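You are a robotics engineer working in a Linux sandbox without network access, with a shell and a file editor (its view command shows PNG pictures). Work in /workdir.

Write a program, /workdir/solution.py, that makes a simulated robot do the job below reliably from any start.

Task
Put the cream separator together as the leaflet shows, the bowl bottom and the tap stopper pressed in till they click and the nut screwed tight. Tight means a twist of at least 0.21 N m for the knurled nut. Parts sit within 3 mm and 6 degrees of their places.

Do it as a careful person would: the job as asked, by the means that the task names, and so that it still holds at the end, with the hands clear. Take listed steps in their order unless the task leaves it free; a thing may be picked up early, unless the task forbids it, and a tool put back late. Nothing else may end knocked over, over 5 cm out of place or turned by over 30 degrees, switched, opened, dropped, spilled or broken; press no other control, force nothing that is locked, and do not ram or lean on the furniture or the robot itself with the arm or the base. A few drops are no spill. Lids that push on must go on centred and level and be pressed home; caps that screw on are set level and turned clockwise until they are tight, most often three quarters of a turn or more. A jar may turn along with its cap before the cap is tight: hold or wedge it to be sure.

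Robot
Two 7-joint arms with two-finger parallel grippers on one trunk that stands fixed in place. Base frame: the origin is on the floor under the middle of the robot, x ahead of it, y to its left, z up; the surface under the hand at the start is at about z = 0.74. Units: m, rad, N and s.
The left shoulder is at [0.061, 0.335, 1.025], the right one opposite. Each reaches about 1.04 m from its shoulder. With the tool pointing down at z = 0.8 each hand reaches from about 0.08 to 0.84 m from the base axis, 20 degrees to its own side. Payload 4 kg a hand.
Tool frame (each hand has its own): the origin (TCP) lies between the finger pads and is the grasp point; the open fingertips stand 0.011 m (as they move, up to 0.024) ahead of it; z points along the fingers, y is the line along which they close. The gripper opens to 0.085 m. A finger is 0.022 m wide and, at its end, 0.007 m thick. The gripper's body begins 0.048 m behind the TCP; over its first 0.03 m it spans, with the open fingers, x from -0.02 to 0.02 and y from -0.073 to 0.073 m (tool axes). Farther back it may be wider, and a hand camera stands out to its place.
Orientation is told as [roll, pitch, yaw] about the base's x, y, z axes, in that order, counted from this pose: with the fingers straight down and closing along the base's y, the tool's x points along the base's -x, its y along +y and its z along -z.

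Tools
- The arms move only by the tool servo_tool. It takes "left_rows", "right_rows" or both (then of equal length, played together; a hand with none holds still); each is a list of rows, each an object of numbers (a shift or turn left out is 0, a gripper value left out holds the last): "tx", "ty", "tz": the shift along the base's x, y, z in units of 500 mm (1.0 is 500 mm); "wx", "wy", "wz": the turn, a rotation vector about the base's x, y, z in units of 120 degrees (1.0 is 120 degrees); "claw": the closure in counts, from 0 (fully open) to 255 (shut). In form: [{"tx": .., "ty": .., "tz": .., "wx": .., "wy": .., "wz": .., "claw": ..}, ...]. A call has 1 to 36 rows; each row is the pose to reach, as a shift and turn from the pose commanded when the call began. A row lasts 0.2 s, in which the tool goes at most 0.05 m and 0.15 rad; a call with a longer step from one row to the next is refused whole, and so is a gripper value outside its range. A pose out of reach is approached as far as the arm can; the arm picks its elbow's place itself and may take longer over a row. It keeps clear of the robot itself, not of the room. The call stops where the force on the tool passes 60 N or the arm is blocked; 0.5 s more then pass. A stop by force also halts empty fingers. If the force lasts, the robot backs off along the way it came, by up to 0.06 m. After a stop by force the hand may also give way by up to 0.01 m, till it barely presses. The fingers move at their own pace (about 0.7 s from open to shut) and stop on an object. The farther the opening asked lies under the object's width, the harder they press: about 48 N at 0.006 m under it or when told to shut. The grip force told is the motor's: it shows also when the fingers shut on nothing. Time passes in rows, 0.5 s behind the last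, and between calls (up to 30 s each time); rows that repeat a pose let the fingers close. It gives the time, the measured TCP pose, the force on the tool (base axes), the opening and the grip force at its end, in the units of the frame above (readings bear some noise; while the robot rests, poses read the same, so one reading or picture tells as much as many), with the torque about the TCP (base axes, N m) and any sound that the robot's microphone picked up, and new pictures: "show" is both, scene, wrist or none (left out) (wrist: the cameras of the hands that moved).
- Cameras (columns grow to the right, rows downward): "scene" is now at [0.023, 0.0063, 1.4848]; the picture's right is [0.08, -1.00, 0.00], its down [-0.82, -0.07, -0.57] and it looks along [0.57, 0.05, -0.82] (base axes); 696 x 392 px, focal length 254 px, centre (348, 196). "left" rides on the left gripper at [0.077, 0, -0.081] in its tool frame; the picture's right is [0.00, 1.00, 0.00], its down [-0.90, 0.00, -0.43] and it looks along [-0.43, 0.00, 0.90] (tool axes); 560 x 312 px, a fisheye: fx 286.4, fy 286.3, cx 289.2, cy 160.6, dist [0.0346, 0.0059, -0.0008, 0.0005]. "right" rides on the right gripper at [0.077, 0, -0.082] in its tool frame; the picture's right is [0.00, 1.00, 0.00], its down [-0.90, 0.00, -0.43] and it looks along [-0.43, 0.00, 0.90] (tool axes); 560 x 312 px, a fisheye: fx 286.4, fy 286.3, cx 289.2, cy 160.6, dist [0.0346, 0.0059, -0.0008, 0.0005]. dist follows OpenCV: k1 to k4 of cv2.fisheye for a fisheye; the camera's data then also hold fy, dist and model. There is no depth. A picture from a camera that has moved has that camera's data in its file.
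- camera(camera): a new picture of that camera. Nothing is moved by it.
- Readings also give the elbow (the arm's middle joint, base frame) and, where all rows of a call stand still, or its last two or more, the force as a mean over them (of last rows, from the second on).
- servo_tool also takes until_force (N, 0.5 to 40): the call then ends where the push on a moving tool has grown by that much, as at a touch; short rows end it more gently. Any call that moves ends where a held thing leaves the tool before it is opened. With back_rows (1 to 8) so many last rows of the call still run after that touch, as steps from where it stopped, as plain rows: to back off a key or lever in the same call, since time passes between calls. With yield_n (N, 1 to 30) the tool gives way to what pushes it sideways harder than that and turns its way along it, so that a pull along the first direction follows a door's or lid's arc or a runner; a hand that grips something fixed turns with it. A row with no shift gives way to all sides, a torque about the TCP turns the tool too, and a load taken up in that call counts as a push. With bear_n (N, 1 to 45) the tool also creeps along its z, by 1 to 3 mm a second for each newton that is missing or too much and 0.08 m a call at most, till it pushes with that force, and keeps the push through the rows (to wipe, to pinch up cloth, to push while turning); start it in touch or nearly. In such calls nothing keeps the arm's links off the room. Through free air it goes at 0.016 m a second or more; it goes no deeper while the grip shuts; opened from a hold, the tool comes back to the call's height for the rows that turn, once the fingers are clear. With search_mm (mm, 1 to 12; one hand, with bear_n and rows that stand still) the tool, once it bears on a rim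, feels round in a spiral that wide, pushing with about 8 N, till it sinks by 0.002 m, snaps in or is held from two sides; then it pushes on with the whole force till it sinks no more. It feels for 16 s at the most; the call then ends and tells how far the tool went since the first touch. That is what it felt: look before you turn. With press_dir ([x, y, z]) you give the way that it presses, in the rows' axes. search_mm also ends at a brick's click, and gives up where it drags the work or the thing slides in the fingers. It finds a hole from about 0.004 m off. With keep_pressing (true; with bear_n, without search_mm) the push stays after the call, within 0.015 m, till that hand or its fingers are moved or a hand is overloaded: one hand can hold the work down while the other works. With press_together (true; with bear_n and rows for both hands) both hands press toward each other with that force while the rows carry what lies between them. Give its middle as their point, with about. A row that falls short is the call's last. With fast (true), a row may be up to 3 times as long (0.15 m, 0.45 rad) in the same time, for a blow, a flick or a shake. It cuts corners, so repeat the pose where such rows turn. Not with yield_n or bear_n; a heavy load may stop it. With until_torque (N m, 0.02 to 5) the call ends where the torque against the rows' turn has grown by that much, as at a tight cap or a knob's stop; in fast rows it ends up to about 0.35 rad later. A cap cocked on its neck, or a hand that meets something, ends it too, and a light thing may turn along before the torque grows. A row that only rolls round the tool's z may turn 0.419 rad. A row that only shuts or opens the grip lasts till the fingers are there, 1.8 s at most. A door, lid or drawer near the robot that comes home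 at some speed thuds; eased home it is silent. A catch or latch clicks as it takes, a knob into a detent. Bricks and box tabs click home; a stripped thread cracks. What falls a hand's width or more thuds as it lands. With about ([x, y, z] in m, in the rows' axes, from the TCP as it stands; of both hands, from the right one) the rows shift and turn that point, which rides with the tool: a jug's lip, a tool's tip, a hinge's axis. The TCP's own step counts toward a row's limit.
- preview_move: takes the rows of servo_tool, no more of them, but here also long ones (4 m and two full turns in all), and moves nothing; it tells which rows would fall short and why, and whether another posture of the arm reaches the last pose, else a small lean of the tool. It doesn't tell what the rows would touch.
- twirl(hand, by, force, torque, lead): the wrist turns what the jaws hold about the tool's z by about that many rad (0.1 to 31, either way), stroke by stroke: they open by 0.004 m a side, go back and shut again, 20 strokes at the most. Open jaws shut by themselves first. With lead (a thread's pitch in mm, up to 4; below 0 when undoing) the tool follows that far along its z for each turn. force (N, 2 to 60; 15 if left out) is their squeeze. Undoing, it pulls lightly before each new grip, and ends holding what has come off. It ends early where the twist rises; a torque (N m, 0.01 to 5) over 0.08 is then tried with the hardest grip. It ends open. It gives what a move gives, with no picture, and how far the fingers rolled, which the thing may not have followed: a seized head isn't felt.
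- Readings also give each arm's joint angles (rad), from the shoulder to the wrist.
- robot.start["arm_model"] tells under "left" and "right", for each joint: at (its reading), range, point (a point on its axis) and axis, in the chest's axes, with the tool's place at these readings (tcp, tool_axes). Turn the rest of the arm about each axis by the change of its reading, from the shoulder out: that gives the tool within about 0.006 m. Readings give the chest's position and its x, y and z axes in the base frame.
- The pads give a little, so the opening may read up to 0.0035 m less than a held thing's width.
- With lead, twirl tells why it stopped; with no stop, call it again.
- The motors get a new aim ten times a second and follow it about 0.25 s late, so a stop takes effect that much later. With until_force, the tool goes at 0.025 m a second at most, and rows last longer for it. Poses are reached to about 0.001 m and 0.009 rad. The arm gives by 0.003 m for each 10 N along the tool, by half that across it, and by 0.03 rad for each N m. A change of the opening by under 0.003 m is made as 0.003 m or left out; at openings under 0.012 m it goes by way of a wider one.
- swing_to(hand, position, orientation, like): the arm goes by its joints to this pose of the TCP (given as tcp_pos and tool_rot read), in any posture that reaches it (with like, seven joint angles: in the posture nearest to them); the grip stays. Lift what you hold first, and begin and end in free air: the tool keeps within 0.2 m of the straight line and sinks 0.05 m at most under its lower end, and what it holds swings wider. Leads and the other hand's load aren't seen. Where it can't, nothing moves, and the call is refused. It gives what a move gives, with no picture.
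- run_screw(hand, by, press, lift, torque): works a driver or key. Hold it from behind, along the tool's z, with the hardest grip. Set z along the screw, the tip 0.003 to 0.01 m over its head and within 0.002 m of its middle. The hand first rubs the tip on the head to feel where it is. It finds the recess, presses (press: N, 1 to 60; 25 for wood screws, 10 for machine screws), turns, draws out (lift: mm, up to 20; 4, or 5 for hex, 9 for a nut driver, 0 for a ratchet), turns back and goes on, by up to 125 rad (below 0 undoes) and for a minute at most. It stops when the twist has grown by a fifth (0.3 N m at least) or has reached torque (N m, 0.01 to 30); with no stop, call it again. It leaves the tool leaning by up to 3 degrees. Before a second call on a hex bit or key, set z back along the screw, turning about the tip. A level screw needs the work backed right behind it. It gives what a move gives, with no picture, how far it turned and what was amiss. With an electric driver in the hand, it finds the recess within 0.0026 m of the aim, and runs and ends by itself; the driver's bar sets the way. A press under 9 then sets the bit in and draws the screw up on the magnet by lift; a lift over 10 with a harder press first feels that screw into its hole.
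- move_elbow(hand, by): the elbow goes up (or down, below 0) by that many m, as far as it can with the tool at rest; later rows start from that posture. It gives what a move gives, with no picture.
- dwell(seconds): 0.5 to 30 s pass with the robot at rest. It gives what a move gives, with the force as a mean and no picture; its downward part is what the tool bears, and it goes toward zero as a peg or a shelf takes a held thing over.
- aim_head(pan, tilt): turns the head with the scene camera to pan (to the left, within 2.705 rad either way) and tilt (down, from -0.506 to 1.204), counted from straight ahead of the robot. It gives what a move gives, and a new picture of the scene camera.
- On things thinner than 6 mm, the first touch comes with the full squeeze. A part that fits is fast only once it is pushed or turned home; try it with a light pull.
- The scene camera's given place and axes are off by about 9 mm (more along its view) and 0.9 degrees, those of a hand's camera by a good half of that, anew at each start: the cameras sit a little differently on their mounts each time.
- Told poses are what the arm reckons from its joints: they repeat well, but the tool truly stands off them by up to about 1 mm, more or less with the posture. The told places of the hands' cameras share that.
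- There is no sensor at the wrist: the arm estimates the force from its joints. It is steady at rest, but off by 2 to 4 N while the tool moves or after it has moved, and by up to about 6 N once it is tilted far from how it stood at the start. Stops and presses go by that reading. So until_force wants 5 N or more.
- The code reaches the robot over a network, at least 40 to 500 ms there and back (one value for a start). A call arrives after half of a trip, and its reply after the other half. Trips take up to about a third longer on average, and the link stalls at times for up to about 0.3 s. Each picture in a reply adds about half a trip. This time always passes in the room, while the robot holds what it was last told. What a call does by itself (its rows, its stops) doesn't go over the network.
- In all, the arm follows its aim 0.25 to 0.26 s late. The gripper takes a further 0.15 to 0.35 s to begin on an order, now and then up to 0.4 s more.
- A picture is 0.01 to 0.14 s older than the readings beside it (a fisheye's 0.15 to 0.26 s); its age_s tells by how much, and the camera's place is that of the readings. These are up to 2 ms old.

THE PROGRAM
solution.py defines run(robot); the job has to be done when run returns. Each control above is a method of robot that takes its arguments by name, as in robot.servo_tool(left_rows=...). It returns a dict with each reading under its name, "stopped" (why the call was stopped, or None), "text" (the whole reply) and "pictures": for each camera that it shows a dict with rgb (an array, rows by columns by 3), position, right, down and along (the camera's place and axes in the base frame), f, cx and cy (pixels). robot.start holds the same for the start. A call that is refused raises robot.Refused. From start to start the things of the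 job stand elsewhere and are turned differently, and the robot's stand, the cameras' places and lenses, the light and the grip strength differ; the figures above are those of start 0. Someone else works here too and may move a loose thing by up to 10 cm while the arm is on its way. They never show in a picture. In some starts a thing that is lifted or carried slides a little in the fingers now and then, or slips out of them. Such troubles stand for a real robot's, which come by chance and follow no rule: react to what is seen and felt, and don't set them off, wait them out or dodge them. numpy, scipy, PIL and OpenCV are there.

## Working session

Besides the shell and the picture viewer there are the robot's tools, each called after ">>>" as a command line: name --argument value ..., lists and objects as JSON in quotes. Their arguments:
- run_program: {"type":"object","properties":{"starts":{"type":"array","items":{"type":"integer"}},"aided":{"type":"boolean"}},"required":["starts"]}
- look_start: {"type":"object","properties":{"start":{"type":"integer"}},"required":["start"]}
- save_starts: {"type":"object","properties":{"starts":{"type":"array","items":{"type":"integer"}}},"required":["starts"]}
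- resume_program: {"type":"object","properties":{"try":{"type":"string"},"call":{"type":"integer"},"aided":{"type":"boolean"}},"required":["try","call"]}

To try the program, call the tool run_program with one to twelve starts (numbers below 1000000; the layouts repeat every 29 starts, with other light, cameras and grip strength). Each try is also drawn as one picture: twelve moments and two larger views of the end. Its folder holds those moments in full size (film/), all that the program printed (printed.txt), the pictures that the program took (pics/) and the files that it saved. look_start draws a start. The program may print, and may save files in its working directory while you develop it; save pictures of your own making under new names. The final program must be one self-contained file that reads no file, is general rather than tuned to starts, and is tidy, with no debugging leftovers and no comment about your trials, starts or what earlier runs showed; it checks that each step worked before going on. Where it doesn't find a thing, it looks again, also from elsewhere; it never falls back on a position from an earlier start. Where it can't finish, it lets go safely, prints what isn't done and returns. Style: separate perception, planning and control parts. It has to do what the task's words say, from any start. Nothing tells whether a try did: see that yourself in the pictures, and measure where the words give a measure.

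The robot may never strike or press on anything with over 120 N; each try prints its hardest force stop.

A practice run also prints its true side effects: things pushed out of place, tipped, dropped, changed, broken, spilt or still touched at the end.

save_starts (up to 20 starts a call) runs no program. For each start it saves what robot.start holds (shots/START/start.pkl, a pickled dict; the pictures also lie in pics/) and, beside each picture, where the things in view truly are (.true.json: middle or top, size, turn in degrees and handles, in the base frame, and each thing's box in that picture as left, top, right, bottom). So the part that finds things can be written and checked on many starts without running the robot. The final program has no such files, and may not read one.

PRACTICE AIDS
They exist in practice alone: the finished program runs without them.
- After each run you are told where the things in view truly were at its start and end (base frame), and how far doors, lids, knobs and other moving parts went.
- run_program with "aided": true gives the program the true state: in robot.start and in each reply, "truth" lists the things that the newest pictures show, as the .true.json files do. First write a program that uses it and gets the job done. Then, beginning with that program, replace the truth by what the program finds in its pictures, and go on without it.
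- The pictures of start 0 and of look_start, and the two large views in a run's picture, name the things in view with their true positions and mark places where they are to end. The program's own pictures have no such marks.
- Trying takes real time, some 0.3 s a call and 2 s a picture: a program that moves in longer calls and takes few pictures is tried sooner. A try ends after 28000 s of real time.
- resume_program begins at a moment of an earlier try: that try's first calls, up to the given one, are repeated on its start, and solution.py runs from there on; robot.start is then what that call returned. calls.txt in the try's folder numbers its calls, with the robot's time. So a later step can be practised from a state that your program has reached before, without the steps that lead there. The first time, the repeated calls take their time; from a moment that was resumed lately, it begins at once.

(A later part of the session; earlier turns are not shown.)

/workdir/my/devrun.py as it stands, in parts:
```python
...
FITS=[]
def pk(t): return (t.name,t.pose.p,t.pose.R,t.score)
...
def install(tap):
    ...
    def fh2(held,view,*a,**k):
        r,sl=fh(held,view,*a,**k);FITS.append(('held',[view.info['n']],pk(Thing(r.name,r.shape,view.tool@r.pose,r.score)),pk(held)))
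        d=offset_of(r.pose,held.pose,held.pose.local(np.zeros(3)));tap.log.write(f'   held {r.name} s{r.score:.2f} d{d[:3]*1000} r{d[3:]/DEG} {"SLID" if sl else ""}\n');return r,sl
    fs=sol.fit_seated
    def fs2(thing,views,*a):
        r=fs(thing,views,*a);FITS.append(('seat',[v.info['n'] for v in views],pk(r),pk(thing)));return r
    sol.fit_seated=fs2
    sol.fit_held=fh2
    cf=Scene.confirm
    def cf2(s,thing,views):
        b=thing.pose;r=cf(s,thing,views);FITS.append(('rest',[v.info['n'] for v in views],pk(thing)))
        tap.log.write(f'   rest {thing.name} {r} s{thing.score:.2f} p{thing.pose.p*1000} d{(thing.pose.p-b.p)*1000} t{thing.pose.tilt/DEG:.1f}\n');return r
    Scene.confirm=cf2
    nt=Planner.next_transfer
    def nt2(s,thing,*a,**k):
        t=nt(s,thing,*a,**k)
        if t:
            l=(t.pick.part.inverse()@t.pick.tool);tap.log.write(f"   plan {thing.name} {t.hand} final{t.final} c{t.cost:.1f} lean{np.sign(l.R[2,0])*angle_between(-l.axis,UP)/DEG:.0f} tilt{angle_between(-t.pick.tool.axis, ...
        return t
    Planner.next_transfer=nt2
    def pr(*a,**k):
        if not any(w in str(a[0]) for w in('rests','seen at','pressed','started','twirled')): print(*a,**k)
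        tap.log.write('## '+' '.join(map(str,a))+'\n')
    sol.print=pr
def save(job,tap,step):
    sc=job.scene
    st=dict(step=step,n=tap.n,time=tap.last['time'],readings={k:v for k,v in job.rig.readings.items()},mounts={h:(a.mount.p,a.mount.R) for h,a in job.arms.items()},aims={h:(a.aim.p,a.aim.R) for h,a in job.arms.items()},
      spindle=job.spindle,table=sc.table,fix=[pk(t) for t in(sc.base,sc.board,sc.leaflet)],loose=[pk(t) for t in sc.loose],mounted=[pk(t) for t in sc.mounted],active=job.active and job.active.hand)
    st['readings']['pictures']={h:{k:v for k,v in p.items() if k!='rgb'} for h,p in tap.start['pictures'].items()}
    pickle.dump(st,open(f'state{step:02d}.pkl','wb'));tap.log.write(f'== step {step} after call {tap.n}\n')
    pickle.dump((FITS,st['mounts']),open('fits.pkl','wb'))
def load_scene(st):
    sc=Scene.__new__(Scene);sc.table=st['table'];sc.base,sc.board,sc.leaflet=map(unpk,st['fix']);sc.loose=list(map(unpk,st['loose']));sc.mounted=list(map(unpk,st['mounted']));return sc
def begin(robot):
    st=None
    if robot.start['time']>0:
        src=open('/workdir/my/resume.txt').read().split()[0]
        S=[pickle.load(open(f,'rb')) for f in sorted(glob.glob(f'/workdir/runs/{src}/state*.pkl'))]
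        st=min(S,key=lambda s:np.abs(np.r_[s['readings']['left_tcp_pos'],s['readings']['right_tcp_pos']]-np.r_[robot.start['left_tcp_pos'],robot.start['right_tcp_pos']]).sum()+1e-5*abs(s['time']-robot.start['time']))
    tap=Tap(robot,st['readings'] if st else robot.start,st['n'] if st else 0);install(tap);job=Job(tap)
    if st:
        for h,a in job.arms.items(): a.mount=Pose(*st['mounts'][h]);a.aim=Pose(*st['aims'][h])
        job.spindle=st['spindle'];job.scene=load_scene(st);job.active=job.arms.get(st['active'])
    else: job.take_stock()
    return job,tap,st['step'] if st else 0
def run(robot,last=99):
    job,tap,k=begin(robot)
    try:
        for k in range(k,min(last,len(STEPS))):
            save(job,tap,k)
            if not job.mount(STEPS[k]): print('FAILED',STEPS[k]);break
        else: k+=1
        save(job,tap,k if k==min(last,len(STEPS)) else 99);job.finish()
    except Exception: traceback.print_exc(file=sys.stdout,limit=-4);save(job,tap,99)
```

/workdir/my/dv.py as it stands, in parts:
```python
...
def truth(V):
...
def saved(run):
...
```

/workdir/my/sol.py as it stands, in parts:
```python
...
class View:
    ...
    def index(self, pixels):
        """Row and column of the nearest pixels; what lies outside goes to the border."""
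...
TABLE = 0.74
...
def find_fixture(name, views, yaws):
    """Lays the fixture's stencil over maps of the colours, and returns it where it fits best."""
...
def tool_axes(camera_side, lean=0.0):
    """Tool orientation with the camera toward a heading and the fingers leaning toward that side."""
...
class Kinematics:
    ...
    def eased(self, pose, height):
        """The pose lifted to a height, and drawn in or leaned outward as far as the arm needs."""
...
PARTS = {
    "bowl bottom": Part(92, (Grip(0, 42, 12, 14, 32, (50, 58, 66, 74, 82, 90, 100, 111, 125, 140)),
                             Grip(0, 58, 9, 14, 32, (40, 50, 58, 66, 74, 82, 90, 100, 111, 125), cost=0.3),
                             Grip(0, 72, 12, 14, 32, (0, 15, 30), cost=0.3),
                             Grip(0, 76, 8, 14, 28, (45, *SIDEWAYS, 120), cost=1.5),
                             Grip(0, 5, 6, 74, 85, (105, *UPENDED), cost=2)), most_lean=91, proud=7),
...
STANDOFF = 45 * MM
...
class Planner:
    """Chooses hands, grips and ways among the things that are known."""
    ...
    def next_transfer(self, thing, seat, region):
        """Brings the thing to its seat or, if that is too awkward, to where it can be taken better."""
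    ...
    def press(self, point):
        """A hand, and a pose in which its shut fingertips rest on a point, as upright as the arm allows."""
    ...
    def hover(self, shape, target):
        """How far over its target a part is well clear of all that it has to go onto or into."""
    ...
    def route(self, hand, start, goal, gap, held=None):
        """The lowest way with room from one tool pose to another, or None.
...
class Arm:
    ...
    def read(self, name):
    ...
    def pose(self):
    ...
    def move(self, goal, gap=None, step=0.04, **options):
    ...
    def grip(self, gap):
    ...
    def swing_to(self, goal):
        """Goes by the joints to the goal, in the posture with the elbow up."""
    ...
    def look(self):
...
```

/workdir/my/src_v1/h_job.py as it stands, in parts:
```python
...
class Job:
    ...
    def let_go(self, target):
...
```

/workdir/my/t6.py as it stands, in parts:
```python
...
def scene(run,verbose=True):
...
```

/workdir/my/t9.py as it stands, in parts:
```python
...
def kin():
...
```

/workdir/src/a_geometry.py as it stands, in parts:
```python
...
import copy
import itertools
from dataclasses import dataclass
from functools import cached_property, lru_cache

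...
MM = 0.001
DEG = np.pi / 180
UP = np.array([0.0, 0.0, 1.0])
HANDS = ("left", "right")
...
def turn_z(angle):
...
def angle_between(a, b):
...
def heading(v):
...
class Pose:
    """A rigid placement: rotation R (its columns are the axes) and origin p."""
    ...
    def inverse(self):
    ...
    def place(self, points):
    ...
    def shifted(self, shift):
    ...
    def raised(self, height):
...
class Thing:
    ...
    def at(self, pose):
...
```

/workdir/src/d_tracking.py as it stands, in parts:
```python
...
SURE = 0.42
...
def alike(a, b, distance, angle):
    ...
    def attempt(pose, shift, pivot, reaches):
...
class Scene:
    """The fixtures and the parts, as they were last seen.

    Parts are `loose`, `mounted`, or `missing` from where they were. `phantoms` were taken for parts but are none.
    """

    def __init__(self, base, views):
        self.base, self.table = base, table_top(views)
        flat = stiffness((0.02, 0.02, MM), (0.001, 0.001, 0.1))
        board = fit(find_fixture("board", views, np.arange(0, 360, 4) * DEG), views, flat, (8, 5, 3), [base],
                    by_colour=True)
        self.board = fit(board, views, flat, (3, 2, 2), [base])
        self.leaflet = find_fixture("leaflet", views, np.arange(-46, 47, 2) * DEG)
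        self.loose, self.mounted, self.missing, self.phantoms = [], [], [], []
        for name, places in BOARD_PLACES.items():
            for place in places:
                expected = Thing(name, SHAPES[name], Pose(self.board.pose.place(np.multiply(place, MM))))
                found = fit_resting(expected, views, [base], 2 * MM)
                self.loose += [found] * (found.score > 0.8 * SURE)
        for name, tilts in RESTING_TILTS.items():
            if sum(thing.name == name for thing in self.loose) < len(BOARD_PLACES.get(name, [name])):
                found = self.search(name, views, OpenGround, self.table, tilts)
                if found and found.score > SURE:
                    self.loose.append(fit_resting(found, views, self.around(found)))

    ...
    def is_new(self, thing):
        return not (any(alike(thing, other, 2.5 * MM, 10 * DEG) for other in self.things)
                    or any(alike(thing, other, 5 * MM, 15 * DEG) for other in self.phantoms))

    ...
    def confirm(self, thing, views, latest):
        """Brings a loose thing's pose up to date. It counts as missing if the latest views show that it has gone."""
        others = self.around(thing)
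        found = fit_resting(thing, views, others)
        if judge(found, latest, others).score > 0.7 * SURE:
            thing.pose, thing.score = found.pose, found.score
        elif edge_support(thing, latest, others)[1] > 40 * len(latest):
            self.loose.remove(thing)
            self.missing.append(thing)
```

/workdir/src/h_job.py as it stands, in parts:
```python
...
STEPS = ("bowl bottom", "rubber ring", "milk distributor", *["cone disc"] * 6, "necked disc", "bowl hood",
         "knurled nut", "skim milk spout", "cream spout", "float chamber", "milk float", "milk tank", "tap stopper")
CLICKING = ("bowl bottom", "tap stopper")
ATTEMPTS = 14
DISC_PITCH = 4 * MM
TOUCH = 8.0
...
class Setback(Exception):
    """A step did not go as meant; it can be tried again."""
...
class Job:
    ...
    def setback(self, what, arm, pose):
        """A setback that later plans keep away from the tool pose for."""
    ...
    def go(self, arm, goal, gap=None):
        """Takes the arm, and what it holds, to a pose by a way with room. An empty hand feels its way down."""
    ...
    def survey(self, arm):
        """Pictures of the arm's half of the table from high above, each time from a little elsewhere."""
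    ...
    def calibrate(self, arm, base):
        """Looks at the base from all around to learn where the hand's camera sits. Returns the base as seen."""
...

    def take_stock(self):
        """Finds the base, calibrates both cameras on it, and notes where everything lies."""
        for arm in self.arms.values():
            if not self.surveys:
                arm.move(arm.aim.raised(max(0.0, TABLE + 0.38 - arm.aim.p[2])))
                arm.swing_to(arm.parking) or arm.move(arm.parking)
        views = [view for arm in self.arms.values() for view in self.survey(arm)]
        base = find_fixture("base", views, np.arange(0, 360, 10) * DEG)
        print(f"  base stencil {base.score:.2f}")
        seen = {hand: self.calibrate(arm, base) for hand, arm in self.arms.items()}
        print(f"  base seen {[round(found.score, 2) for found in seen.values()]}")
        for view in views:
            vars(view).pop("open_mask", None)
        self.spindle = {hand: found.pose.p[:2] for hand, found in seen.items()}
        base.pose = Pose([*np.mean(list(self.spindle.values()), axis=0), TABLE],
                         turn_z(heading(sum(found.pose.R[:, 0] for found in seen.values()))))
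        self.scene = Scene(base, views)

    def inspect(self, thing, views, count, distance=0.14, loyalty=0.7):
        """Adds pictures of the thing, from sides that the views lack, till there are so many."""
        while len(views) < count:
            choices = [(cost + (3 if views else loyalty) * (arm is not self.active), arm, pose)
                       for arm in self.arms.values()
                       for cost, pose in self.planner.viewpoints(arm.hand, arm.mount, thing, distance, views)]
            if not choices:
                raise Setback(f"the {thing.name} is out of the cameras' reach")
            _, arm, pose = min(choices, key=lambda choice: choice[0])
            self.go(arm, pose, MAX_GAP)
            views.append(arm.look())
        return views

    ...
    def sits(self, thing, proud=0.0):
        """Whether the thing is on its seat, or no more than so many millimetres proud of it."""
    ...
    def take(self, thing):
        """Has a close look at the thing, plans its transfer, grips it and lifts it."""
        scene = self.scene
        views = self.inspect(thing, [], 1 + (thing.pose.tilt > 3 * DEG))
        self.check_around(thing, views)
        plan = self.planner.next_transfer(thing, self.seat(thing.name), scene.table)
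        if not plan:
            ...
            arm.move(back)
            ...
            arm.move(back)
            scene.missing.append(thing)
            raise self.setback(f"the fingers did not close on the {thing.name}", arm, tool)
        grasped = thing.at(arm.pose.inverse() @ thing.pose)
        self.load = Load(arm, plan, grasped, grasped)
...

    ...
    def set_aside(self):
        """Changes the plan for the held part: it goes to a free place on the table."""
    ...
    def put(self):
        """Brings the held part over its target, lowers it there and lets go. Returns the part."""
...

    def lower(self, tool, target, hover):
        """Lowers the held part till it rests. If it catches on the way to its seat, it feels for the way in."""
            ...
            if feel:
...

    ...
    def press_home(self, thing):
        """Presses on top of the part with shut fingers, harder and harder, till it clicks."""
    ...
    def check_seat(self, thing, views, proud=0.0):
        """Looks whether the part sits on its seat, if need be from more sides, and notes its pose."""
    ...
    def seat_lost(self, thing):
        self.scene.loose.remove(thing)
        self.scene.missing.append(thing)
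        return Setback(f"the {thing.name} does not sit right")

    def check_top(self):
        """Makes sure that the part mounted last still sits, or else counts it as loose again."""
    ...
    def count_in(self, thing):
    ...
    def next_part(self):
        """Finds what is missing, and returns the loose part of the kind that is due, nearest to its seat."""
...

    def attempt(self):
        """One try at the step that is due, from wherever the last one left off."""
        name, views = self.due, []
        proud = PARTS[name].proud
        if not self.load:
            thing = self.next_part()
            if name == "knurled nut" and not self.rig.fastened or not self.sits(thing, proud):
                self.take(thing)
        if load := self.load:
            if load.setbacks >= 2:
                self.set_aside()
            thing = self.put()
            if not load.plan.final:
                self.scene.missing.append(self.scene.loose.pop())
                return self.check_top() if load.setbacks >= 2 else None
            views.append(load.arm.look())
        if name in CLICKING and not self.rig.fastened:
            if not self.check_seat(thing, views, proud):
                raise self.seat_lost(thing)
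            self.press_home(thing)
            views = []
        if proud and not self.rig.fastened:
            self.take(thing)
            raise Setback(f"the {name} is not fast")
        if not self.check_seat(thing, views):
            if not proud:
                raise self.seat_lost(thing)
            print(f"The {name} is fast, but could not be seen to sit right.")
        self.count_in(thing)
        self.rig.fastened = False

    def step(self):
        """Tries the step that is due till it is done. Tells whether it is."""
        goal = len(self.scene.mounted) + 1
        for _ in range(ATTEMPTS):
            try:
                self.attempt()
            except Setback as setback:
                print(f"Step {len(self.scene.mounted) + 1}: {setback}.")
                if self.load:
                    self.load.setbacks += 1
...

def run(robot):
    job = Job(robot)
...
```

```bash
cd /workdir; cat my/dv.py my/t6.py my/t9.py my/dbg.py my/lg.py my/fv.py my/bias.py; ls runs my/scenes shots | head -80; ls runs/*17* | head -50; df -h . | tail -1
```

```text
import sys,pickle,glob,time;sys.path.insert(0,'/workdir/my')
import sol;from sol import *
from mont import mont
np.set_printoptions(precision=3,suppress=True,linewidth=170)
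R0=np.diag([-1.,1.,-1.])
def rpy2R(r): return Rotation.from_euler('xyz',r).as_matrix()@R0
def nominal():
    a=np.array([-0.4305,0,0.9026]);a/=np.linalg.norm(a);r=np.array([0,1.,0]);return Pose([0.0768,0,-0.0815],np.c_[r,np.cross(a,r),a])
def oldviews(run,mounts,src='tcp'):
    out=[]
    for f in sorted(glob.glob(f'/workdir/runs/{run}/v_*.pkl')):
        d=pickle.load(open(f,'rb'));h=d['cam']
        if h=='scene':continue
        p=d['pic'];tool=Pose(d[h+'_tcp_pos'],rpy2R(d[h+'_tool_rot']))
        if src!='tcp':
            M=np.c_[p['right'],p['down'],p['along']];u,_,w=np.linalg.svd(M);t2=Pose(p['position'],u@w)@nominal().inverse()
            tool=t2 if src=='cam' else Pose(tool.p,t2.R)
        v=View(p,tool,mounts[h],d[h+'_finger_gap']);v.hand=h;v.name=f.split('/')[-1][2:-4];v.d=d;out.append(v)
    return out
def draw(v,things,scale=2,crop=None,others=(),text=None,size=None):
    im=np.clip(v.rgb[...,::-1],0,255).astype(np.uint8)
    x0=y0=0
    if crop is not None:
        c=v.project(crop[0]);r=int(np.clip(crop[1]/np.linalg.norm(crop[0]-v.camera.p)*286,15,156))
        x0=int(np.clip(c[0]-r,0,560-2*r));y0=int(np.clip(c[1]-r,0,312-2*r));im=im[y0:y0+2*r,x0:x0+2*r]
        scale=(size or 400)/(2*r)
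    im=cv2.resize(im,None,fx=scale,fy=scale,interpolation=cv2.INTER_CUBIC)
    for t in things:
        P,_,_,w,_=t.shape.edges(t.pose.local(v.camera.p));P=t.pose.place(P)
        for u,k in zip(v.project(P),w):
            q=((u-[x0,y0]+0.5)*scale-0.5)
            cv2.circle(im,(int(round(q[0])),int(round(q[1]))),1 if scale>1.5 else 0,(0,255,0) if k==1 else (255,0,255),-1)
    cv2.putText(im,text or getattr(v,'name',''),(3,12),0,0.45,(0,255,255),1)
    return im
def load(run):
    """survey/calib views of a run"""
    f=glob.glob(f'/workdir/runs/{run}/views.pkl')[0]
    D=pickle.load(open(f,'rb'));mounts={};V=[]
    for d in D:
        m=mounts.setdefault(d['hand'],Pose(*d['mount']))
        v=View(d['pic'],Pose(*d['tool']),m,d['gap']);v.hand=d['hand'];v.name=d['tag'];v.truth=d.get('truth');V.append(v)
    return V,mounts
def findbase(v):
    X,Y=np.mgrid[0.4:0.8:0.002,-0.25:0.25:0.002];im=v.sample(v.project(np.dstack([X,Y,0*X+0.836])))
    red=((im[...,0]>1.3*im[...,1])&(im[...,0]>1.3*im[...,2])&(im[...,1]<1.3*im[...,2]+10)).astype(np.float32)
    y,x=np.mgrid[-40:41,-40:41];rr=np.hypot(x,y)*0.002;k=(rr<0.061)*1.0-((rr>0.064)&(rr<0.074))*1.0
    sc=cv2.filter2D(red,-1,k.astype(np.float32));i=sc.argmax();return np.array([X.flat[i],Y.flat[i],0.74])
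def truth(V):
    d={}
    for v in V:
        for t in v.truth or []: d[(t['name'],tuple(t['centre']))]=t
    return list(d.values())
def calibrated(run):
    V,m=load(run)
    for h in HANDS:
        vs=[v for v in V if v.hand==h and v.name=='calib']
        T=[Thing('base',SHAPES['base'],Pose(findbase(vs[0]),turn_z(-np.pi/2)))]
        calibrate(m[h],vs,T,[stiffness([.02,.02,.002],[.002,.002,.1])],[vs[0],vs[1]])
    return V,m,T[0]
def plane(v,pose,xr,yr,res=0.001,grid=0.02):
    """picture of the plane z=0 of pose; x up, y left"""
    X,Y=np.meshgrid(np.arange(xr[1],xr[0],-res),np.arange(yr[1],yr[0],-res),indexing='ij')
    im=np.clip(v.sample(v.project(pose.place(np.dstack([X,Y,0*X]))))[...,::-1],0,255).astype(np.uint8).copy()
    for x in np.arange(np.ceil(xr[0]/grid),xr[1]/grid)*grid:
        r=int(round((xr[1]-x)/res));im[r:r+1,::3]=(0,0,0);cv2.putText(im,'%d'%round(x*1000),(0,r),0,0.35,(255,255,0),1)
    for y in np.arange(np.ceil(yr[0]/grid),yr[1]/grid)*grid:
        c=int(round((yr[1]-y)/res));im[::3,c:c+1]=(0,0,0);cv2.putText(im,'%d'%round(y*1000),(c,10),0,0.35,(255,255,0),1)
    return im
def saved(run):
    V,m=load(run);T,M=pickle.load(open(f'/workdir/my/scenes/{run}.pkl','rb'))
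    for h in m: m[h].p,m[h].R=M[h]
    return V,m,[Thing(n,SHAPES[n],Pose(p,R)) for n,p,R in T]
from t4 import *
ORDER=[('milk tank',[0]),('float chamber',[0]),('skim milk spout',[0]),('cream spout',[0]),('bowl hood',[0,12]),('milk distributor',[0,20]),('milk float',[0]),('tap stopper',[93,82,104]),('bowl bottom',[106,117]),('knurled nut',[0])]
def scene(run,verbose=True):
    V,S,m,base,board,leaf=fixtures(run);tr=truth(V)
    known=[base,board,leaf];region=table_top(S);out=run
    for nm,xy,z in [('cone disc',p,21.5) for p in DISC_PEGS]+[('necked disc',NECKED_PEG,21.5),('rubber ring',(44,-90),20)]:
        t=Thing(nm,SHAPES[nm],Pose(board.pose.place(np.array([*xy,z])*MM)))
        t=judge(fit(t,S,stiffness(.003,.03),(4,3,2,2),[k for k in known if k is not board]),S,[k for k in known if k is not board]);known.append(t);out+=' %.2f'%t.score
    if verbose:print(out)
    out=''
    for nm,tilts in ORDER:
        t0=time.time();c=search(nm,S,known,region,tilts,(0.0,) if 'spout' in nm or 'tank' in nm or 'chamber' in nm else (0,0.01))
        if not c: out+=f' | {nm[-6:]} NONE';continue
        b=c[0];known.append(b);T=[np.linalg.norm(np.array(x['centre'])-b.centre)*1000 for x in tr if x['name']==nm]
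        r=[x.score for x in c if np.linalg.norm(x.centre-b.centre)>0.02]
        out+=f" | {nm[-6:]} {b.score:.2f}/{(r or [0])[0]:.2f} e{(T or [-1])[0]:.0f} t{b.pose.tilt/DEG:.0f} {time.time()-t0:.0f}s"
    if verbose:print(out,flush=True)
    return V,S,m,known
def one(run):
    V,S,m,known=scene(run)
    pickle.dump(([(t.name,t.pose.p,t.pose.R) for t in known],{h:(m[h].p,m[h].R) for h in m}),open(f'/workdir/my/scenes/{run}.pkl','wb'))
if __name__=='__main__':
    import multiprocessing as mp,os
    os.makedirs('scenes',exist_ok=True);cv2.setNumThreads(1)
    runs=[r.split('/')[-1] for r in sorted(glob.glob('/workdir/runs/00[89]_*'))][:int(sys.argv[1])]
    with mp.Pool(2) as p:p.map(one,runs,1)
from dv import *
def kin():
    st=pickle.load(open('/workdir/shots/0/start.pkl','rb'));chest=Pose(st['chest position'],np.array(st['chest axes']).T)
    return {h:Kinematics(st['arm_model'][h],chest) for h in HANDS}
SEQ=['bowl bottom','rubber ring','milk distributor']+['cone disc']*6+['necked disc','bowl hood','knurled nut','skim milk spout','cream spout','float chamber','milk float','milk tank','tap stopper']
def desc(t):
    l=(t.pick.part.inverse()@t.pick.tool);return f"{t.hand[0]}{'' if t.final else '*'} c{t.cost:.1f} l{angle_between(-l.axis,UP)/DEG:.0f} t{angle_between(-t.pick.tool.axis,UP)/DEG:.0f}"+(f" d{t.place.drop*1000:.0f}" if t.place.drop else '')
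def one(run):
    V,m,K=saved(run);region=table_top([v for v in V if v.name=='survey']);P=Planner(kin(),K);base=K[0];done=[];out=run;nd=0
    for t in K:
        if t.pose.tilt<7*DEG and t.name not in('cone disc','necked disc','rubber ring'): t.pose=Pose([*t.pose.p[:2],0.74 if t.pose.p[2]<0.745 else 0.75],turn_z(t.pose.yaw))
    for nm in SEQ:
        th=[t for t in K if t.name==nm and t not in done][0];part=PARTS[nm]
        seat=Pose(base.pose.p+UP*(part.seat+(2.7*nd if nm=='cone disc' else 0))*MM,turn_z(base.pose.yaw+part.spout*DEG));nd+=nm=='cone disc'
        t0=time.time();out+=f' | {nm.split()[-1][:4]}'
        for k in range(3):
            tr=P.next_transfer(th,seat,region,5.0)
            if not tr: out+=' NONE';break
            out+=' '+desc(tr)
            held=th.at(tr.pick.tool.inverse()@tr.pick.part)
            r=P.route(tr.hand,tr.pick.tool.shifted(tr.pick.way*STANDOFF),tr.place.tool.raised(0.09 if tr.final and 0<SEQ.index(nm)<13 and nm!='knurled nut' else 0.03),tr.grip.width*MM,held,th)
            if r is None: out+=' NOROUTE'
            th.pose=tr.place.part
            if tr.final:break
        th.pose=seat;done.append(th);dt=time.time()-t0
        if dt>8: out+=f' {dt:.0f}s'
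    print(out,flush=True)
if __name__=='__main__':
    import multiprocessing as mp
    cv2.setNumThreads(1)
    runs=[r.split('/')[-1] for r in sorted(glob.glob('/workdir/runs/00[89]_*'))][int(sys.argv[1]):int(sys.argv[2])]
    with mp.Pool(2) as p:p.map(one,runs,1)
from fv import *
import devrun
from t9 import kin
def state(run,k):
    st=pickle.load(open(f'/workdir/runs/{run}/state{k:02d}.pkl','rb'));sc=devrun.load_scene(st);return st,sc,Planner(kin(),sc.things)
import sys,re
def short(l):
    l=re.sub(r"servo_tool (l|r)\w+ \{'\w+_rows': (\d+),? ?",r"\1\2 {",l).replace('{}','').replace("'",'').replace('the force on the tool changed by as much as was asked; the','force').replace('  ',' ').replace('[ ','[')
    l=re.sub(r' w\d+','',l);l=re.sub(r'stopped in row (\d+) \(\w+ hand\):',r'r\1',l).replace('press_dir: [0, 0, -1]','')
    return l.rstrip()[:230]
if __name__=='__main__':
    L=open(f'/workdir/runs/{sys.argv[1]}/log.txt').read().split('\n');n=0
    if len(sys.argv)>2:
        for l in L:
            m=re.match(r'(\d+) ',l)
            if m:n=int(m[1])
            if int(sys.argv[2])<=n<=int(sys.argv[3]) and not re.search(r"_rows': 2\} .*g[\d.]+\s*$",l): print(short(l))
    else:
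        out=''
        for l in L:
            m=re.match(r'(\d+) ',l)
            if m:n=int(m[1])
            if l.startswith('=='): print(out);out=f'{l.split()[2]}@{l.split()[-1]}'
            elif l.startswith('   plan'): out+=' '+re.sub(r'.* (l|r)\w+ final(.)\w+ (c\S+) lean(\S+) tilt(\S+) drop(\S+) .*',r'P\1\2 \3 l\4',l)
            elif l.startswith('##'): out+=' |'+re.sub(r'^##\s+([a-z ]+: )?','',l).replace(' mm over its place','').replace('seen at ','').replace('score ','s').replace('tilt ','t').replace('  ',' ')[:60]+(f'@{n}' if not re.search(r'rests|seen at|^##\s+(pressed|started|twirled)',l) else '')
            elif l.startswith('   held'): out+=' h'+re.search(r's(-?[\d.]+) d',l)[1]+('SLID' if 'SLID' in l else '')
            elif 'left the tool' in l or 'out of reach' in l or 'REFUSED' in l or 'thud' in l: out+=f" <{n} {'left' if 'left the tool' in l else 'reach' if 'reach' in l else l[-30:]}>"
        print(out)
from dv import *
import json
def fits(run):
    F,M=pickle.load(open(f'/workdir/runs/{run}/fits.pkl','rb'));M={h:Pose(*M[h]) for h in M}
    I={f[1]['n']:f[1] for f in F if f[0]=='view'}
    files=sorted(glob.glob(f'/workdir/runs/{run}/pics/*.png'),key=lambda f:int(f.split('/')[-1].split('_')[0]));files=dict(zip(sorted(I)[::-1],files[::-1]))
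    def view(n):
        i=I[n];f=files[n]
        v=View({**i['pic'],'rgb':cv2.imread(f)[...,::-1]},Pose(*i['tool']),M[i['hand']],i['gap']);v.name=str(n);v.info=i;v.hand=i['hand'];return v
    return [(f[0],f[1],Thing(f[2][0],SHAPES[f[2][0]],Pose(f[2][1],f[2][2]),f[2][3])) for f in F if f[0]!='view'],view,I
if __name__=='__main__':
    run=sys.argv[1];F,view,I=fits(run);ims=[]
    for a in sys.argv[3:]:
        n=int(a.rstrip('rf'));v=view(n);T=[t for k,ns,t in F if n==ns[-1]]
        if a[-1]=='f' or not T: ims.append(draw(v,T,1));continue
        t=min(T,key=lambda t:np.linalg.norm(t.centre-v.tool.p))
        ims.append(draw(v,[] if a[-1]=='r' else [t],crop=(t.centre,t.shape.radius*1.15),text=f'{n} {t.name} {t.score:.2f}',size=420))
    mont(ims,'/workdir/my/a.png',int(sys.argv[2]))
from fv import *
def table(run,show=True):
    F,view,I=fits(run);rows=[]
    for k,ns,t in F:
        i=I[ns[-1]];tool=Pose(*i['tool'])
        T=[x for x in i['truth'] or [] if x['name']==t.name]
        if not T or 'spout' in t.name: continue
        c=t.pose.place([0,0,T[0]['size'][2]/2]);x=min(T,key=lambda x:np.linalg.norm(c-x['centre']))
        e=(c-x['centre'])*1000
        if np.linalg.norm(e)<8: rows.append((k,t.name,i['hand'],e,tool.R.T@e,ns[-1]))
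    return rows
if __name__=='__main__':
    R=[r for run in sys.argv[1:] for r in table(run)];np.set_printoptions(precision=2)
    for key in sorted({r[:3] for r in R}):
        E=np.array([r[4] for r in R if r[:3]==key]);print(*key,len(E),'tool',E.mean(0),E.std(0))
my/scenes:
008_start14.pkl
008_start14_ref.pkl
009_start0.pkl
009_start0_ref.pkl
009_start1.pkl
009_start10.pkl
009_start10_ref.pkl
009_start11.pkl
009_start11_ref.pkl
009_start1_ref.pkl
009_start2.pkl
009_start2_ref.pkl
009_start3.pkl
009_start3_ref.pkl
009_start4.pkl
009_start4_ref.pkl
009_start5.pkl
009_start5_ref.pkl
009_start6.pkl
009_start6_ref.pkl
009_start7.pkl
009_start7_ref.pkl
009_start8.pkl
009_start8_ref.pkl
009_start9.pkl
009_start9_ref.pkl

runs:
002_start1
004_start0
005_start0
006_start0
007_start0
008_start14
009_start0
009_start1
009_start10
009_start11
009_start2
009_start3
009_start4
009_start5
009_start6
009_start7
009_start8
009_start9
010_start0
011_start0
012_start0
013_start0
014_start0
015_start0
016_start0
017_start1
017_start2
017_start4
017_start5
017_start7
017_start8

shots:
0
1
10
11
12
13
14
15
16
17
18
19
2
20
21
22
23
24
runs/017_start1:
calls.txt
film.png
fits.pkl
log.txt
printed.txt
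solution.py
state00.pkl
state99.pkl

runs/017_start2:
calls.txt
film.png
fits.pkl
log.txt
printed.txt
solution.py
state00.pkl
state01.pkl
state02.pkl
state99.pkl

runs/017_start4:
calls.txt
film.png
fits.pkl
log.txt
printed.txt
solution.py
state00.pkl
state01.pkl
state02.pkl
state03.pkl
state04.pkl
state05.pkl
state06.pkl
state07.pkl
state08.pkl
state09.pkl
state10.pkl
state11.pkl
state12.pkl
state13.pkl
state14.pkl
state15.pkl
state16.pkl
state17.pkl
state18.pkl

runs/017_start5:
/dev/vda        252G  1.7G   80G   3% /
```

View /workdir/start0/pics/000_scene.png

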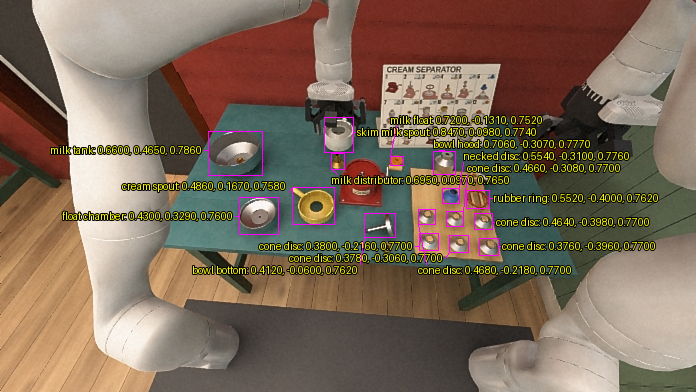

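```bash
cd /workdir; python - <<'EOF'
import re
p='src/h_job.py';s=open(p).read()
old=s[s.index("    def take_stock(self):"):s.index("    def inspect(")]
new='''    def take_stock(self):
        """Finds the base, calibrates both cameras on it, and notes where everything lies."""
        for arm in self.arms.values():
            arm.move(arm.aim.raised(max(0.0, TABLE + 0.38 - arm.aim.p[2])))
            arm.swing_to(arm.parking) or arm.move(arm.parking)
        for _ in range(3):
            views = [view for arm in self.arms.values() for view in self.survey(arm)]
            base = find_fixture("base", views, np.arange(0, 360, 10) * DEG)
            print(f"  base stencil {base.score:.2f}")
            if base.score < SURE:
                continue
            left, right = (self.calibrate(self.arms[hand], base) for hand in HANDS)
            print(f"  base seen {left.score:.2f} {right.score:.2f} {(left.pose.p - right.pose.p) / MM}")
            if min(left.score, right.score) > 0.6 * SURE and np.linalg.norm(left.pose.p - right.pose.p) < 6 * MM:
                break
        else:
            raise Setback("the base could not be found")
        for view in views:
            vars(view).pop("open_mask", None)
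        self.spindle = {"left": left.pose.p[:2], "right": right.pose.p[:2]}
        base.pose = Pose([*(left.pose.p + right.pose.p)[:2] / 2, TABLE],
                         turn_z(heading(left.pose.R[:, 0] + right.pose.R[:, 0])))
        self.scene = Scene(base, views)

'''
s=s.replace(old,new)
s=s.replace('''            scene.missing.append(thing)
            raise self.setback(f"the fingers did not close''','''            scene.missing.append(thing)
            scene.misses.append(thing)
            raise self.setback(f"the fingers did not close''')
old=s[s.index("    def attempt(self):"):]
new='''    def attempt(self):
        """One try at the step that is due, from wherever the last one left off."""
        name, views = self.due, []
        proud = PARTS[name].proud
        if not self.load:
            thing = self.next_part()
            if name == "knurled nut" and not self.rig.fastened or not self.sits(thing, proud):
                self.take(thing)
        if load := self.load:
            if load.setbacks >= 4:
                return self.scene.lose(self.let_go())
            if load.setbacks >= 2:
                self.set_aside()
            thing = self.put()
            if not load.plan.final:
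                self.scene.lose(thing)
                return self.check_top() if load.setbacks >= 2 else None
            views.append(load.arm.look())
        if name in CLICKING and not self.rig.fastened:
            if not self.check_seat(thing, views, proud):
                raise self.seat_lost(thing)
            self.press_home(thing)
            views = []
        if proud and not self.rig.fastened:
            self.take(thing)
            raise Setback(f"the {name} is not fast")
        if not self.check_seat(thing, views):
            if not proud:
                raise self.seat_lost(thing)
            print(f"The {name} is fast, but could not be seen to sit right.")
        self.count_in(thing)
        self.rig.fastened = False

    def step(self):
        """Tries the step that is due till it is done. Tells whether it is."""
        goal = len(self.scene.mounted) + 1
        for _ in range(ATTEMPTS):
            try:
                self.attempt()
            except (Setback, self.rig.robot.Refused) as setback:
                print(f"Step {len(self.scene.mounted) + 1}: {setback}.")
                if self.load:
                    self.load.setbacks += 1
            if len(self.scene.mounted) == goal:
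                return True
        return False

    def finish(self):
        """Leaves what is still held, takes the hands clear, and tells what is not done."""
        if self.load:
            with suppress(Setback):
                self.set_aside()
                self.put()
        if self.load:
            self.let_go()
        if arm := self.active:
            try:
                self.go(arm, arm.parking)
            except Setback:
                arm.move(arm.kinematics.eased(arm.aim, arm.parking.p[2]), until_force=2 * TOUCH)
        undone = STEPS[len(self.scene.mounted) if self.scene else 0:]
        print(f"Not mounted: {', '.join(undone)}." if undone else "The separator is assembled.")


def run(robot):
    job = Job(robot)
    try:
        job.take_stock()
        while len(job.scene.mounted) < len(STEPS) and job.step():
            pass
    except (Setback, robot.Refused) as setback:
        print(f"Cannot begin: {setback}.")
    job.finish()
'''
s=s.replace(old,new)
s=s.replace('''        self.scene.loose.remove(thing)
        self.scene.missing.append(thing)
        return Setback(f"the {thing.name} does not sit right")''','''        self.scene.lose(thing)
        return Setback(f"the {thing.name} does not sit right")''')
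s=s.replace('''    def lower(self, tool, target, hover):''','''    def let_go(self):
        """Lowers the held part just where it is till it rests, and leaves it there. Returns the part."""
        load = self.load
        arm, start = load.arm, load.arm.aim
        arm.move(start.raised(TABLE - start.p[2]), step=0.01, until_force=TOUCH)
        thing, self.load = load.thing, None
        arm.grip(load.plan.grip.opening * MM)
        self.scene.loose.append(thing)
        arm.move(start, step=0.015)
        return thing

    def lower(self, tool, target, hover):''')
open(p,'w').write(s)
p='src/a_geometry.py';s=open(p).read()
s=s.replace("import itertools\n","import itertools\nfrom contextlib import suppress\n");open(p,'w').write(s)
p='src/d_tracking.py';s=open(p).read()
s=s.replace("`phantoms` were taken for parts but are none.","`misses` are where fingers closed on nothing.")
s=s.replace("self.loose, self.mounted, self.missing, self.phantoms","self.loose, self.mounted, self.missing, self.misses")
s=s.replace("or any(alike(thing, other, 5 * MM, 15 * DEG) for other in self.phantoms))","or sum(alike(thing, other, 5 * MM, 15 * DEG) for other in self.misses) > 1)")
s=s.replace('''            self.loose.remove(thing)
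            self.missing.append(thing)
''','''            self.lose(thing)

    def lose(self, thing):
        self.loose.remove(thing)
        self.missing.append(thing)
''')
open(p,'w').write(s)

p='my/devrun.py';s=open(p).read()
old=s[s.index("    cf=Scene.confirm"):s.index("    nt=Planner.next_transfer")]
new='''    cf=Scene.confirm
    def cf2(s,thing,views,latest):
        b=thing.pose;cf(s,thing,views,latest);FITS.append(('rest',[v.info['n'] for v in views],pk(thing)))
        tap.log.write(f'   rest {thing.name} {thing in s.loose} s{thing.score:.2f} p{thing.pose.p*1000} d{(thing.pose.p-b.p)*1000} t{thing.pose.tilt/DEG:.1f}\\n')
    Scene.confirm=cf2
    se=Scene.search
    def se2(s,name,views,ground,region,tilts):
        t0=time.process_time();r=se(s,name,views,ground,region,tilts)
        FITS.append(('search',[v.info['n'] for v in views],pk(r) if r else None,[pk(t) for t in s.things],name,ground.__name__,np.packbits(region)))
        tap.log.write(f'   search {name} {ground.__name__} {time.process_time()-t0:.0f}s '+(f's{r.score:.2f} c{r.centre*1000} t{r.pose.tilt/DEG:.0f}' if r else 'None')+'\\n');return r
    Scene.search=se2
    bo=Scene.bears_out
    def bo2(s,thing,views):
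        r=bo(s,thing,views);FITS.append(('found',[v.info['n'] for v in views],pk(thing),[pk(t) for t in s.things]))
        tap.log.write(f'   found {thing.name} {r} s{thing.score:.2f} c{thing.centre*1000} t{thing.pose.tilt/DEG:.0f}\\n');return r
    Scene.bears_out=bo2
'''
s=s.replace(old,new)
s=s.replace("pk(r),pk(thing)));return r\n    sol.fit_seated","pk(r),pk(thing),[pk(t) for t in a[0]]));return r\n    sol.fit_seated")
s=s.replace("t=nt(s,thing,*a,**k)\n","t0=time.process_time();t=nt(s,thing,*a,**k);FITS.append(('plan',[tap.n],pk(thing),[pk(t) for t in s.things]))\n        if not t: tap.log.write(f'   noplan {thing.name} {time.process_time()-t0:.0f}s\\n')\n")
s=s.replace("h{t.grip.height}\\n","h{t.grip.height} {time.process_time()-t0:.0f}s\\n")
s=s.replace("for w in('rests','seen at','pressed','started','twirled')","for w in('rests','seen at','pressed','started','twirled','base s')")
s=s.replace("active=job.active and job.active.hand)","active=job.active and job.active.hand,surveys=job.surveys,shunned=[(h,p.p,p.R) for h,p in job.shunned],missing=[pk(t) for t in sc.missing])")
s=s.replace("sc.mounted=list(map(unpk,st['mounted']));return sc","sc.mounted=list(map(unpk,st['mounted']));sc.missing=list(map(unpk,st.get('missing',[])));sc.misses=[];return sc")
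s=s.replace("job.active=job.arms.get(st['active'])","job.active=job.arms.get(st['active']);job.surveys=st['surveys'];job.shunned=[(h,Pose(p,R)) for h,p,R in st['shunned']]")
old=s[s.index("def run(robot"):]
new='''def run(robot,last=99):
    job,tap,k=begin(robot)
    try:
        while (k:=len(job.scene.mounted))<min(last,len(STEPS)):
            save(job,tap,k)
            if not job.step(): print('FAILED',STEPS[k]);break
        save(job,tap,k if k==min(last,len(STEPS)) else 99);job.finish()
    except Exception: traceback.print_exc(file=sys.stdout,limit=-4);save(job,tap,99)
'''
s=s.replace(old,new)
open(p,'w').write(s)
EOF
./build.sh
cat > my/t11.py <<'EOF'
# offline: initial scene + planning of the whole job on saved surveys
from dv import *
from t9 import kin
def desc(t):
    l=(t.pick.part.inverse()@t.pick.tool);return f"{t.hand[0]}{'' if t.final else '*'} c{t.cost:.1f} l{angle_between(-l.axis,UP)/DEG:.0f} t{angle_between(-t.pick.tool.axis,UP)/DEG:.0f}"+(f" d{t.place.drop*1000:.0f}" if t.place.drop else '')
def make(run):
    V,m,K=saved(run);S=[v for v in V if v.name=='survey'];t0=time.process_time();sc=Scene(K[0],S);tr=truth(V)
    out=f'{run} {time.process_time()-t0:.0f}s n{len(sc.loose)}'
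    for t in sc.loose:
        T=[np.linalg.norm(np.array(x['centre'])-t.centre)*1000 for x in tr if x['name']==t.name]
        out+=f" |{t.name.split()[-1][:4]} {t.score:.2f} e{min(T or [-1]):.0f}"+(f' t{t.pose.tilt/DEG:.0f}' if t.pose.tilt>0.01 else '')
    print(out,flush=True)
    import devrun
    pickle.dump(dict(table=sc.table,fix=[devrun.pk(t) for t in(sc.base,sc.board,sc.leaflet)],loose=[devrun.pk(t) for t in sc.loose],mounted=[]),open(f'/workdir/my/scenes/{run}_sc.pkl','wb'))
def getscene(run):
    import devrun
    return devrun.load_scene(pickle.load(open(f'/workdir/my/scenes/{run}_sc.pkl','rb')))
def seat(sc,nm):
    part=PARTS[nm];b=sc.base.pose
    return Pose(b.p+UP*(part.seat*MM+DISC_PITCH*sum(t.name==nm for t in sc.mounted)),turn_z(b.yaw+part.spout*DEG))
def plan(run):
    sc=getscene(run);K=kin();out=run
    for nm in STEPS:
        c=[t for t in sc.loose if t.name==nm];out+=f' | {nm.split()[-1][:4]}'
        if not c: out+=' MISSING';continue
        st=seat(sc,nm);th=min(c,key=lambda t:np.linalg.norm(t.centre-st.p));t0=time.process_time()
        for k in range(3):
            P=Planner(K,sc.things,[]);tr=P.next_transfer(th,st,sc.table)
            if not tr: out+=' NONE';break
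            out+=' '+desc(tr)
            side=1 if tr.hand=='left' else -1
            if P.route(tr.hand,Pose((0.47,0.5*side,TABLE+0.4),tool_axes(0,15*DEG)),tr.pick.tool.shifted(tr.pick.way*STANDOFF),tr.grip.opening*MM) is None: out+=' NOWAYIN'
            held=th.at(tr.pick.tool.inverse()@tr.pick.part);sc.loose.remove(th);P=Planner(K,sc.things,[])
            hov=max(P.hover(th.shape,tr.place.part),tr.place.drop+0.012)
            if P.route(tr.hand,tr.pick.tool.shifted(tr.pick.way*STANDOFF),tr.place.tool.raised(hov),tr.grip.width*MM,held) is None: out+=' NOROUTE'
            th.pose=tr.place.part;sc.loose.append(th)
            if tr.final:break
        sc.loose.remove(th);sc.mounted.append(th.at(st));dt=time.process_time()-t0
        if nm in CLICKING:
            h,tool=Planner(K,sc.things,[]).press(st.place(th.shape.high[2]*UP));out+=f" press {h and h[0]}{tool and round(angle_between(-tool.axis,UP)/DEG)}"
        if dt>8: out+=f' {dt:.0f}s'
    print(out,flush=True)
if __name__=='__main__':
    import multiprocessing as mp
    cv2.setNumThreads(1)
    runs=[r.split('/')[-1] for r in sorted(glob.glob('/workdir/runs/00[89]_*'))][int(sys.argv[2]):int(sys.argv[3])]
    with mp.Pool(2) as p:p.map(globals()[sys.argv[1]],runs,1)
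EOF
cd my; export OMP_NUM_THREADS=1 OPENBLAS_NUM_THREADS=1; time python t11.py make 0 13
```

```text
008_start14 47s n18 |disc 0.76 e1 |disc 0.72 e1 |disc 0.71 e1 |disc 0.71 e1 |disc 0.70 e1 |disc 0.70 e1 |disc 0.75 e1 |ring 0.69 e2 |tank 0.65 e1 |spou 0.83 e1 |spou 0.82 e11 |cham 0.72 e1 |hood 0.69 e1 |dist 0.73 e2 |floa 0.68 e1 |stop 0.82 e-1 t80 |bott 0.61 e0 t111 |nut 0.83 e1
009_start0 62s n18 |disc 0.79 e0 |disc 0.71 e0 |disc 0.76 e0 |disc 0.76 e0 |disc 0.72 e0 |disc 0.77 e0 |disc 0.78 e0 |ring 0.73 e1 |tank 0.74 e1 |spou 0.88 e1 |spou 0.85 e9 |cham 0.75 e1 |hood 0.70 e1 t11 |dist 0.79 e1 |floa 0.70 e1 |stop 0.85 e-1 t95 |bott 0.67 e0 t111 |nut 0.70 e-1
009_start1 45s n18 |disc 0.75 e0 |disc 0.72 e1 |disc 0.77 e1 |disc 0.72 e0 |disc 0.70 e1 |disc 0.79 e1 |disc 0.78 e1 |ring 0.74 e2 |tank 0.68 e1 |spou 0.81 e1 |spou 0.81 e10 |cham 0.74 e1 |hood 0.76 e1 |dist 0.78 e1 |floa 0.69 e1 |stop 0.78 e-1 t96 |bott 0.63 e1 t111 |nut 0.84 e-1
009_start10 50s n18 |disc 0.64 e0 |disc 0.67 e0 |disc 0.66 e0 |disc 0.67 e1 |disc 0.61 e0 |disc 0.61 e0 |disc 0.70 e1 |ring 0.56 e1 |tank 0.63 e1 |spou 0.80 e1 |spou 0.74 e11 |cham 0.64 e1 |hood 0.72 e1 |dist 0.69 e1 |floa 0.60 e1 |stop 0.76 e-1 t98 |bott 0.56 e1 t111 |nut 0.67 e-1
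009_start11 51s n18 |disc 0.76 e1 |disc 0.74 e1 |disc 0.72 e1 |disc 0.74 e1 |disc 0.67 e1 |disc 0.72 e0 |disc 0.75 e1 |ring 0.69 e1 |tank 0.70 e1 |spou 0.83 e1 |spou 0.83 e11 |cham 0.77 e1 |hood 0.68 e0 |dist 0.72 e1 |floa 0.70 e2 |stop 0.86 e-1 t86 |bott 0.48 e0 t119 |nut 0.83 e-1
009_start2 54s n18 |disc 0.78 e0 |disc 0.75 e1 |disc 0.76 e0 |disc 0.78 e0 |disc 0.76 e0 |disc 0.75 e0 |disc 0.75 e0 |ring 0.71 e1 |tank 0.70 e2 |spou 0.82 e0 |spou 0.80 e9 |cham 0.77 e1 |hood 0.67 e0 |dist 0.73 e1 |floa 0.65 e0 |stop 0.87 e-1 t79 |bott 0.62 e0 t118 |nut 0.80 e-1
009_start3 45s n18 |disc 0.76 e1 |disc 0.76 e1 |disc 0.75 e1 |disc 0.74 e1 |disc 0.74 e1 |disc 0.72 e1 |disc 0.76 e1 |ring 0.69 e2 |tank 0.66 e1 |spou 0.84 e1 |spou 0.84 e9 |cham 0.78 e1 |hood 0.69 e2 t8 |dist 0.65 e1 |floa 0.66 e1 |stop 0.85 e-1 t86 |bott 0.67 e1 t111 |nut 0.83 e-1
009_start4 53s n18 |disc 0.82 e1 |disc 0.69 e1 |disc 0.81 e1 |disc 0.74 e1 |disc 0.62 e1 |disc 0.71 e1 |disc 0.77 e1 |ring 0.73 e1 |tank 0.64 e1 |spou 0.79 e2 |spou 0.74 e9 |cham 0.76 e1 |hood 0.67 e1 |dist 0.72 e1 |floa 0.66 e1 |stop 0.72 e-1 t92 |bott 0.65 e2 t110 |nut 0.81 e-1
009_start5 55s n18 |disc 0.72 e1 |disc 0.64 e1 |disc 0.76 e1 |disc 0.69 e1 |disc 0.58 e1 |disc 0.73 e1 |disc 0.77 e1 |ring 0.68 e1 |tank 0.68 e1 |spou 0.83 e1 |spou 0.80 e10 |cham 0.71 e1 |hood 0.70 e1 t11 |dist 0.73 e1 |floa 0.68 e1 |stop 0.83 e-1 t80 |bott 0.60 e2 t111 |nut 0.74 e-1
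009_start6 56s n18 |disc 0.67 e2 |disc 0.55 e1 |disc 0.67 e1 |disc 0.63 e1 |disc 0.52 e1 |disc 0.66 e1 |disc 0.68 e1 |ring 0.54 e2 |tank 0.58 e2 |spou 0.73 e1 |spou 0.69 e11 |cham 0.63 e1 |hood 0.60 e1 |dist 0.66 e1 t15 |floa 0.58 e1 |stop 0.77 e-1 t87 |bott 0.53 e1 t111 |nut 0.69 e-1
009_start7 53s n18 |disc 0.76 e1 |disc 0.60 e1 |disc 0.68 e1 |disc 0.72 e0 |disc 0.64 e1 |disc 0.63 e0 |disc 0.72 e0 |ring 0.61 e1 |tank 0.64 e2 |spou 0.84 e0 |spou 0.81 e10 |cham 0.71 e0 |hood 0.62 e1 t13 |dist 0.74 e1 |floa 0.63 e1 |stop 0.77 e-1 t87 |bott 0.64 e0 t119 |nut 0.81 e-1
009_start8 55s n18 |disc 0.72 e1 |disc 0.69 e1 |disc 0.66 e1 |disc 0.68 e1 |disc 0.64 e1 |disc 0.68 e1 |disc 0.71 e1 |ring 0.62 e2 |tank 0.62 e3 |spou 0.83 e1 |spou 0.75 e9 |cham 0.68 e3 |hood 0.66 e2 |dist 0.63 e1 |floa 0.67 e2 |stop 0.84 e-1 t86 |bott 0.67 e2 t117 |nut 0.71 e-1 t1
009_start9 52s n18 |disc 0.69 e1 |disc 0.64 e1 |disc 0.63 e1 |disc 0.65 e1 |disc 0.50 e1 |disc 0.60 e1 |disc 0.70 e1 |ring 0.59 e1 |tank 0.65 e1 |spou 0.80 e1 |spou 0.77 e10 |cham 0.66 e1 |hood 0.61 e1 |dist 0.69 e1 t16 |floa 0.61 e2 |stop 0.86 e-1 t86 |bott 0.57 e2 t118 |nut 0.81 e-1
real	5m54.128s
user	11m16.647s
sys	0m3.216s
```

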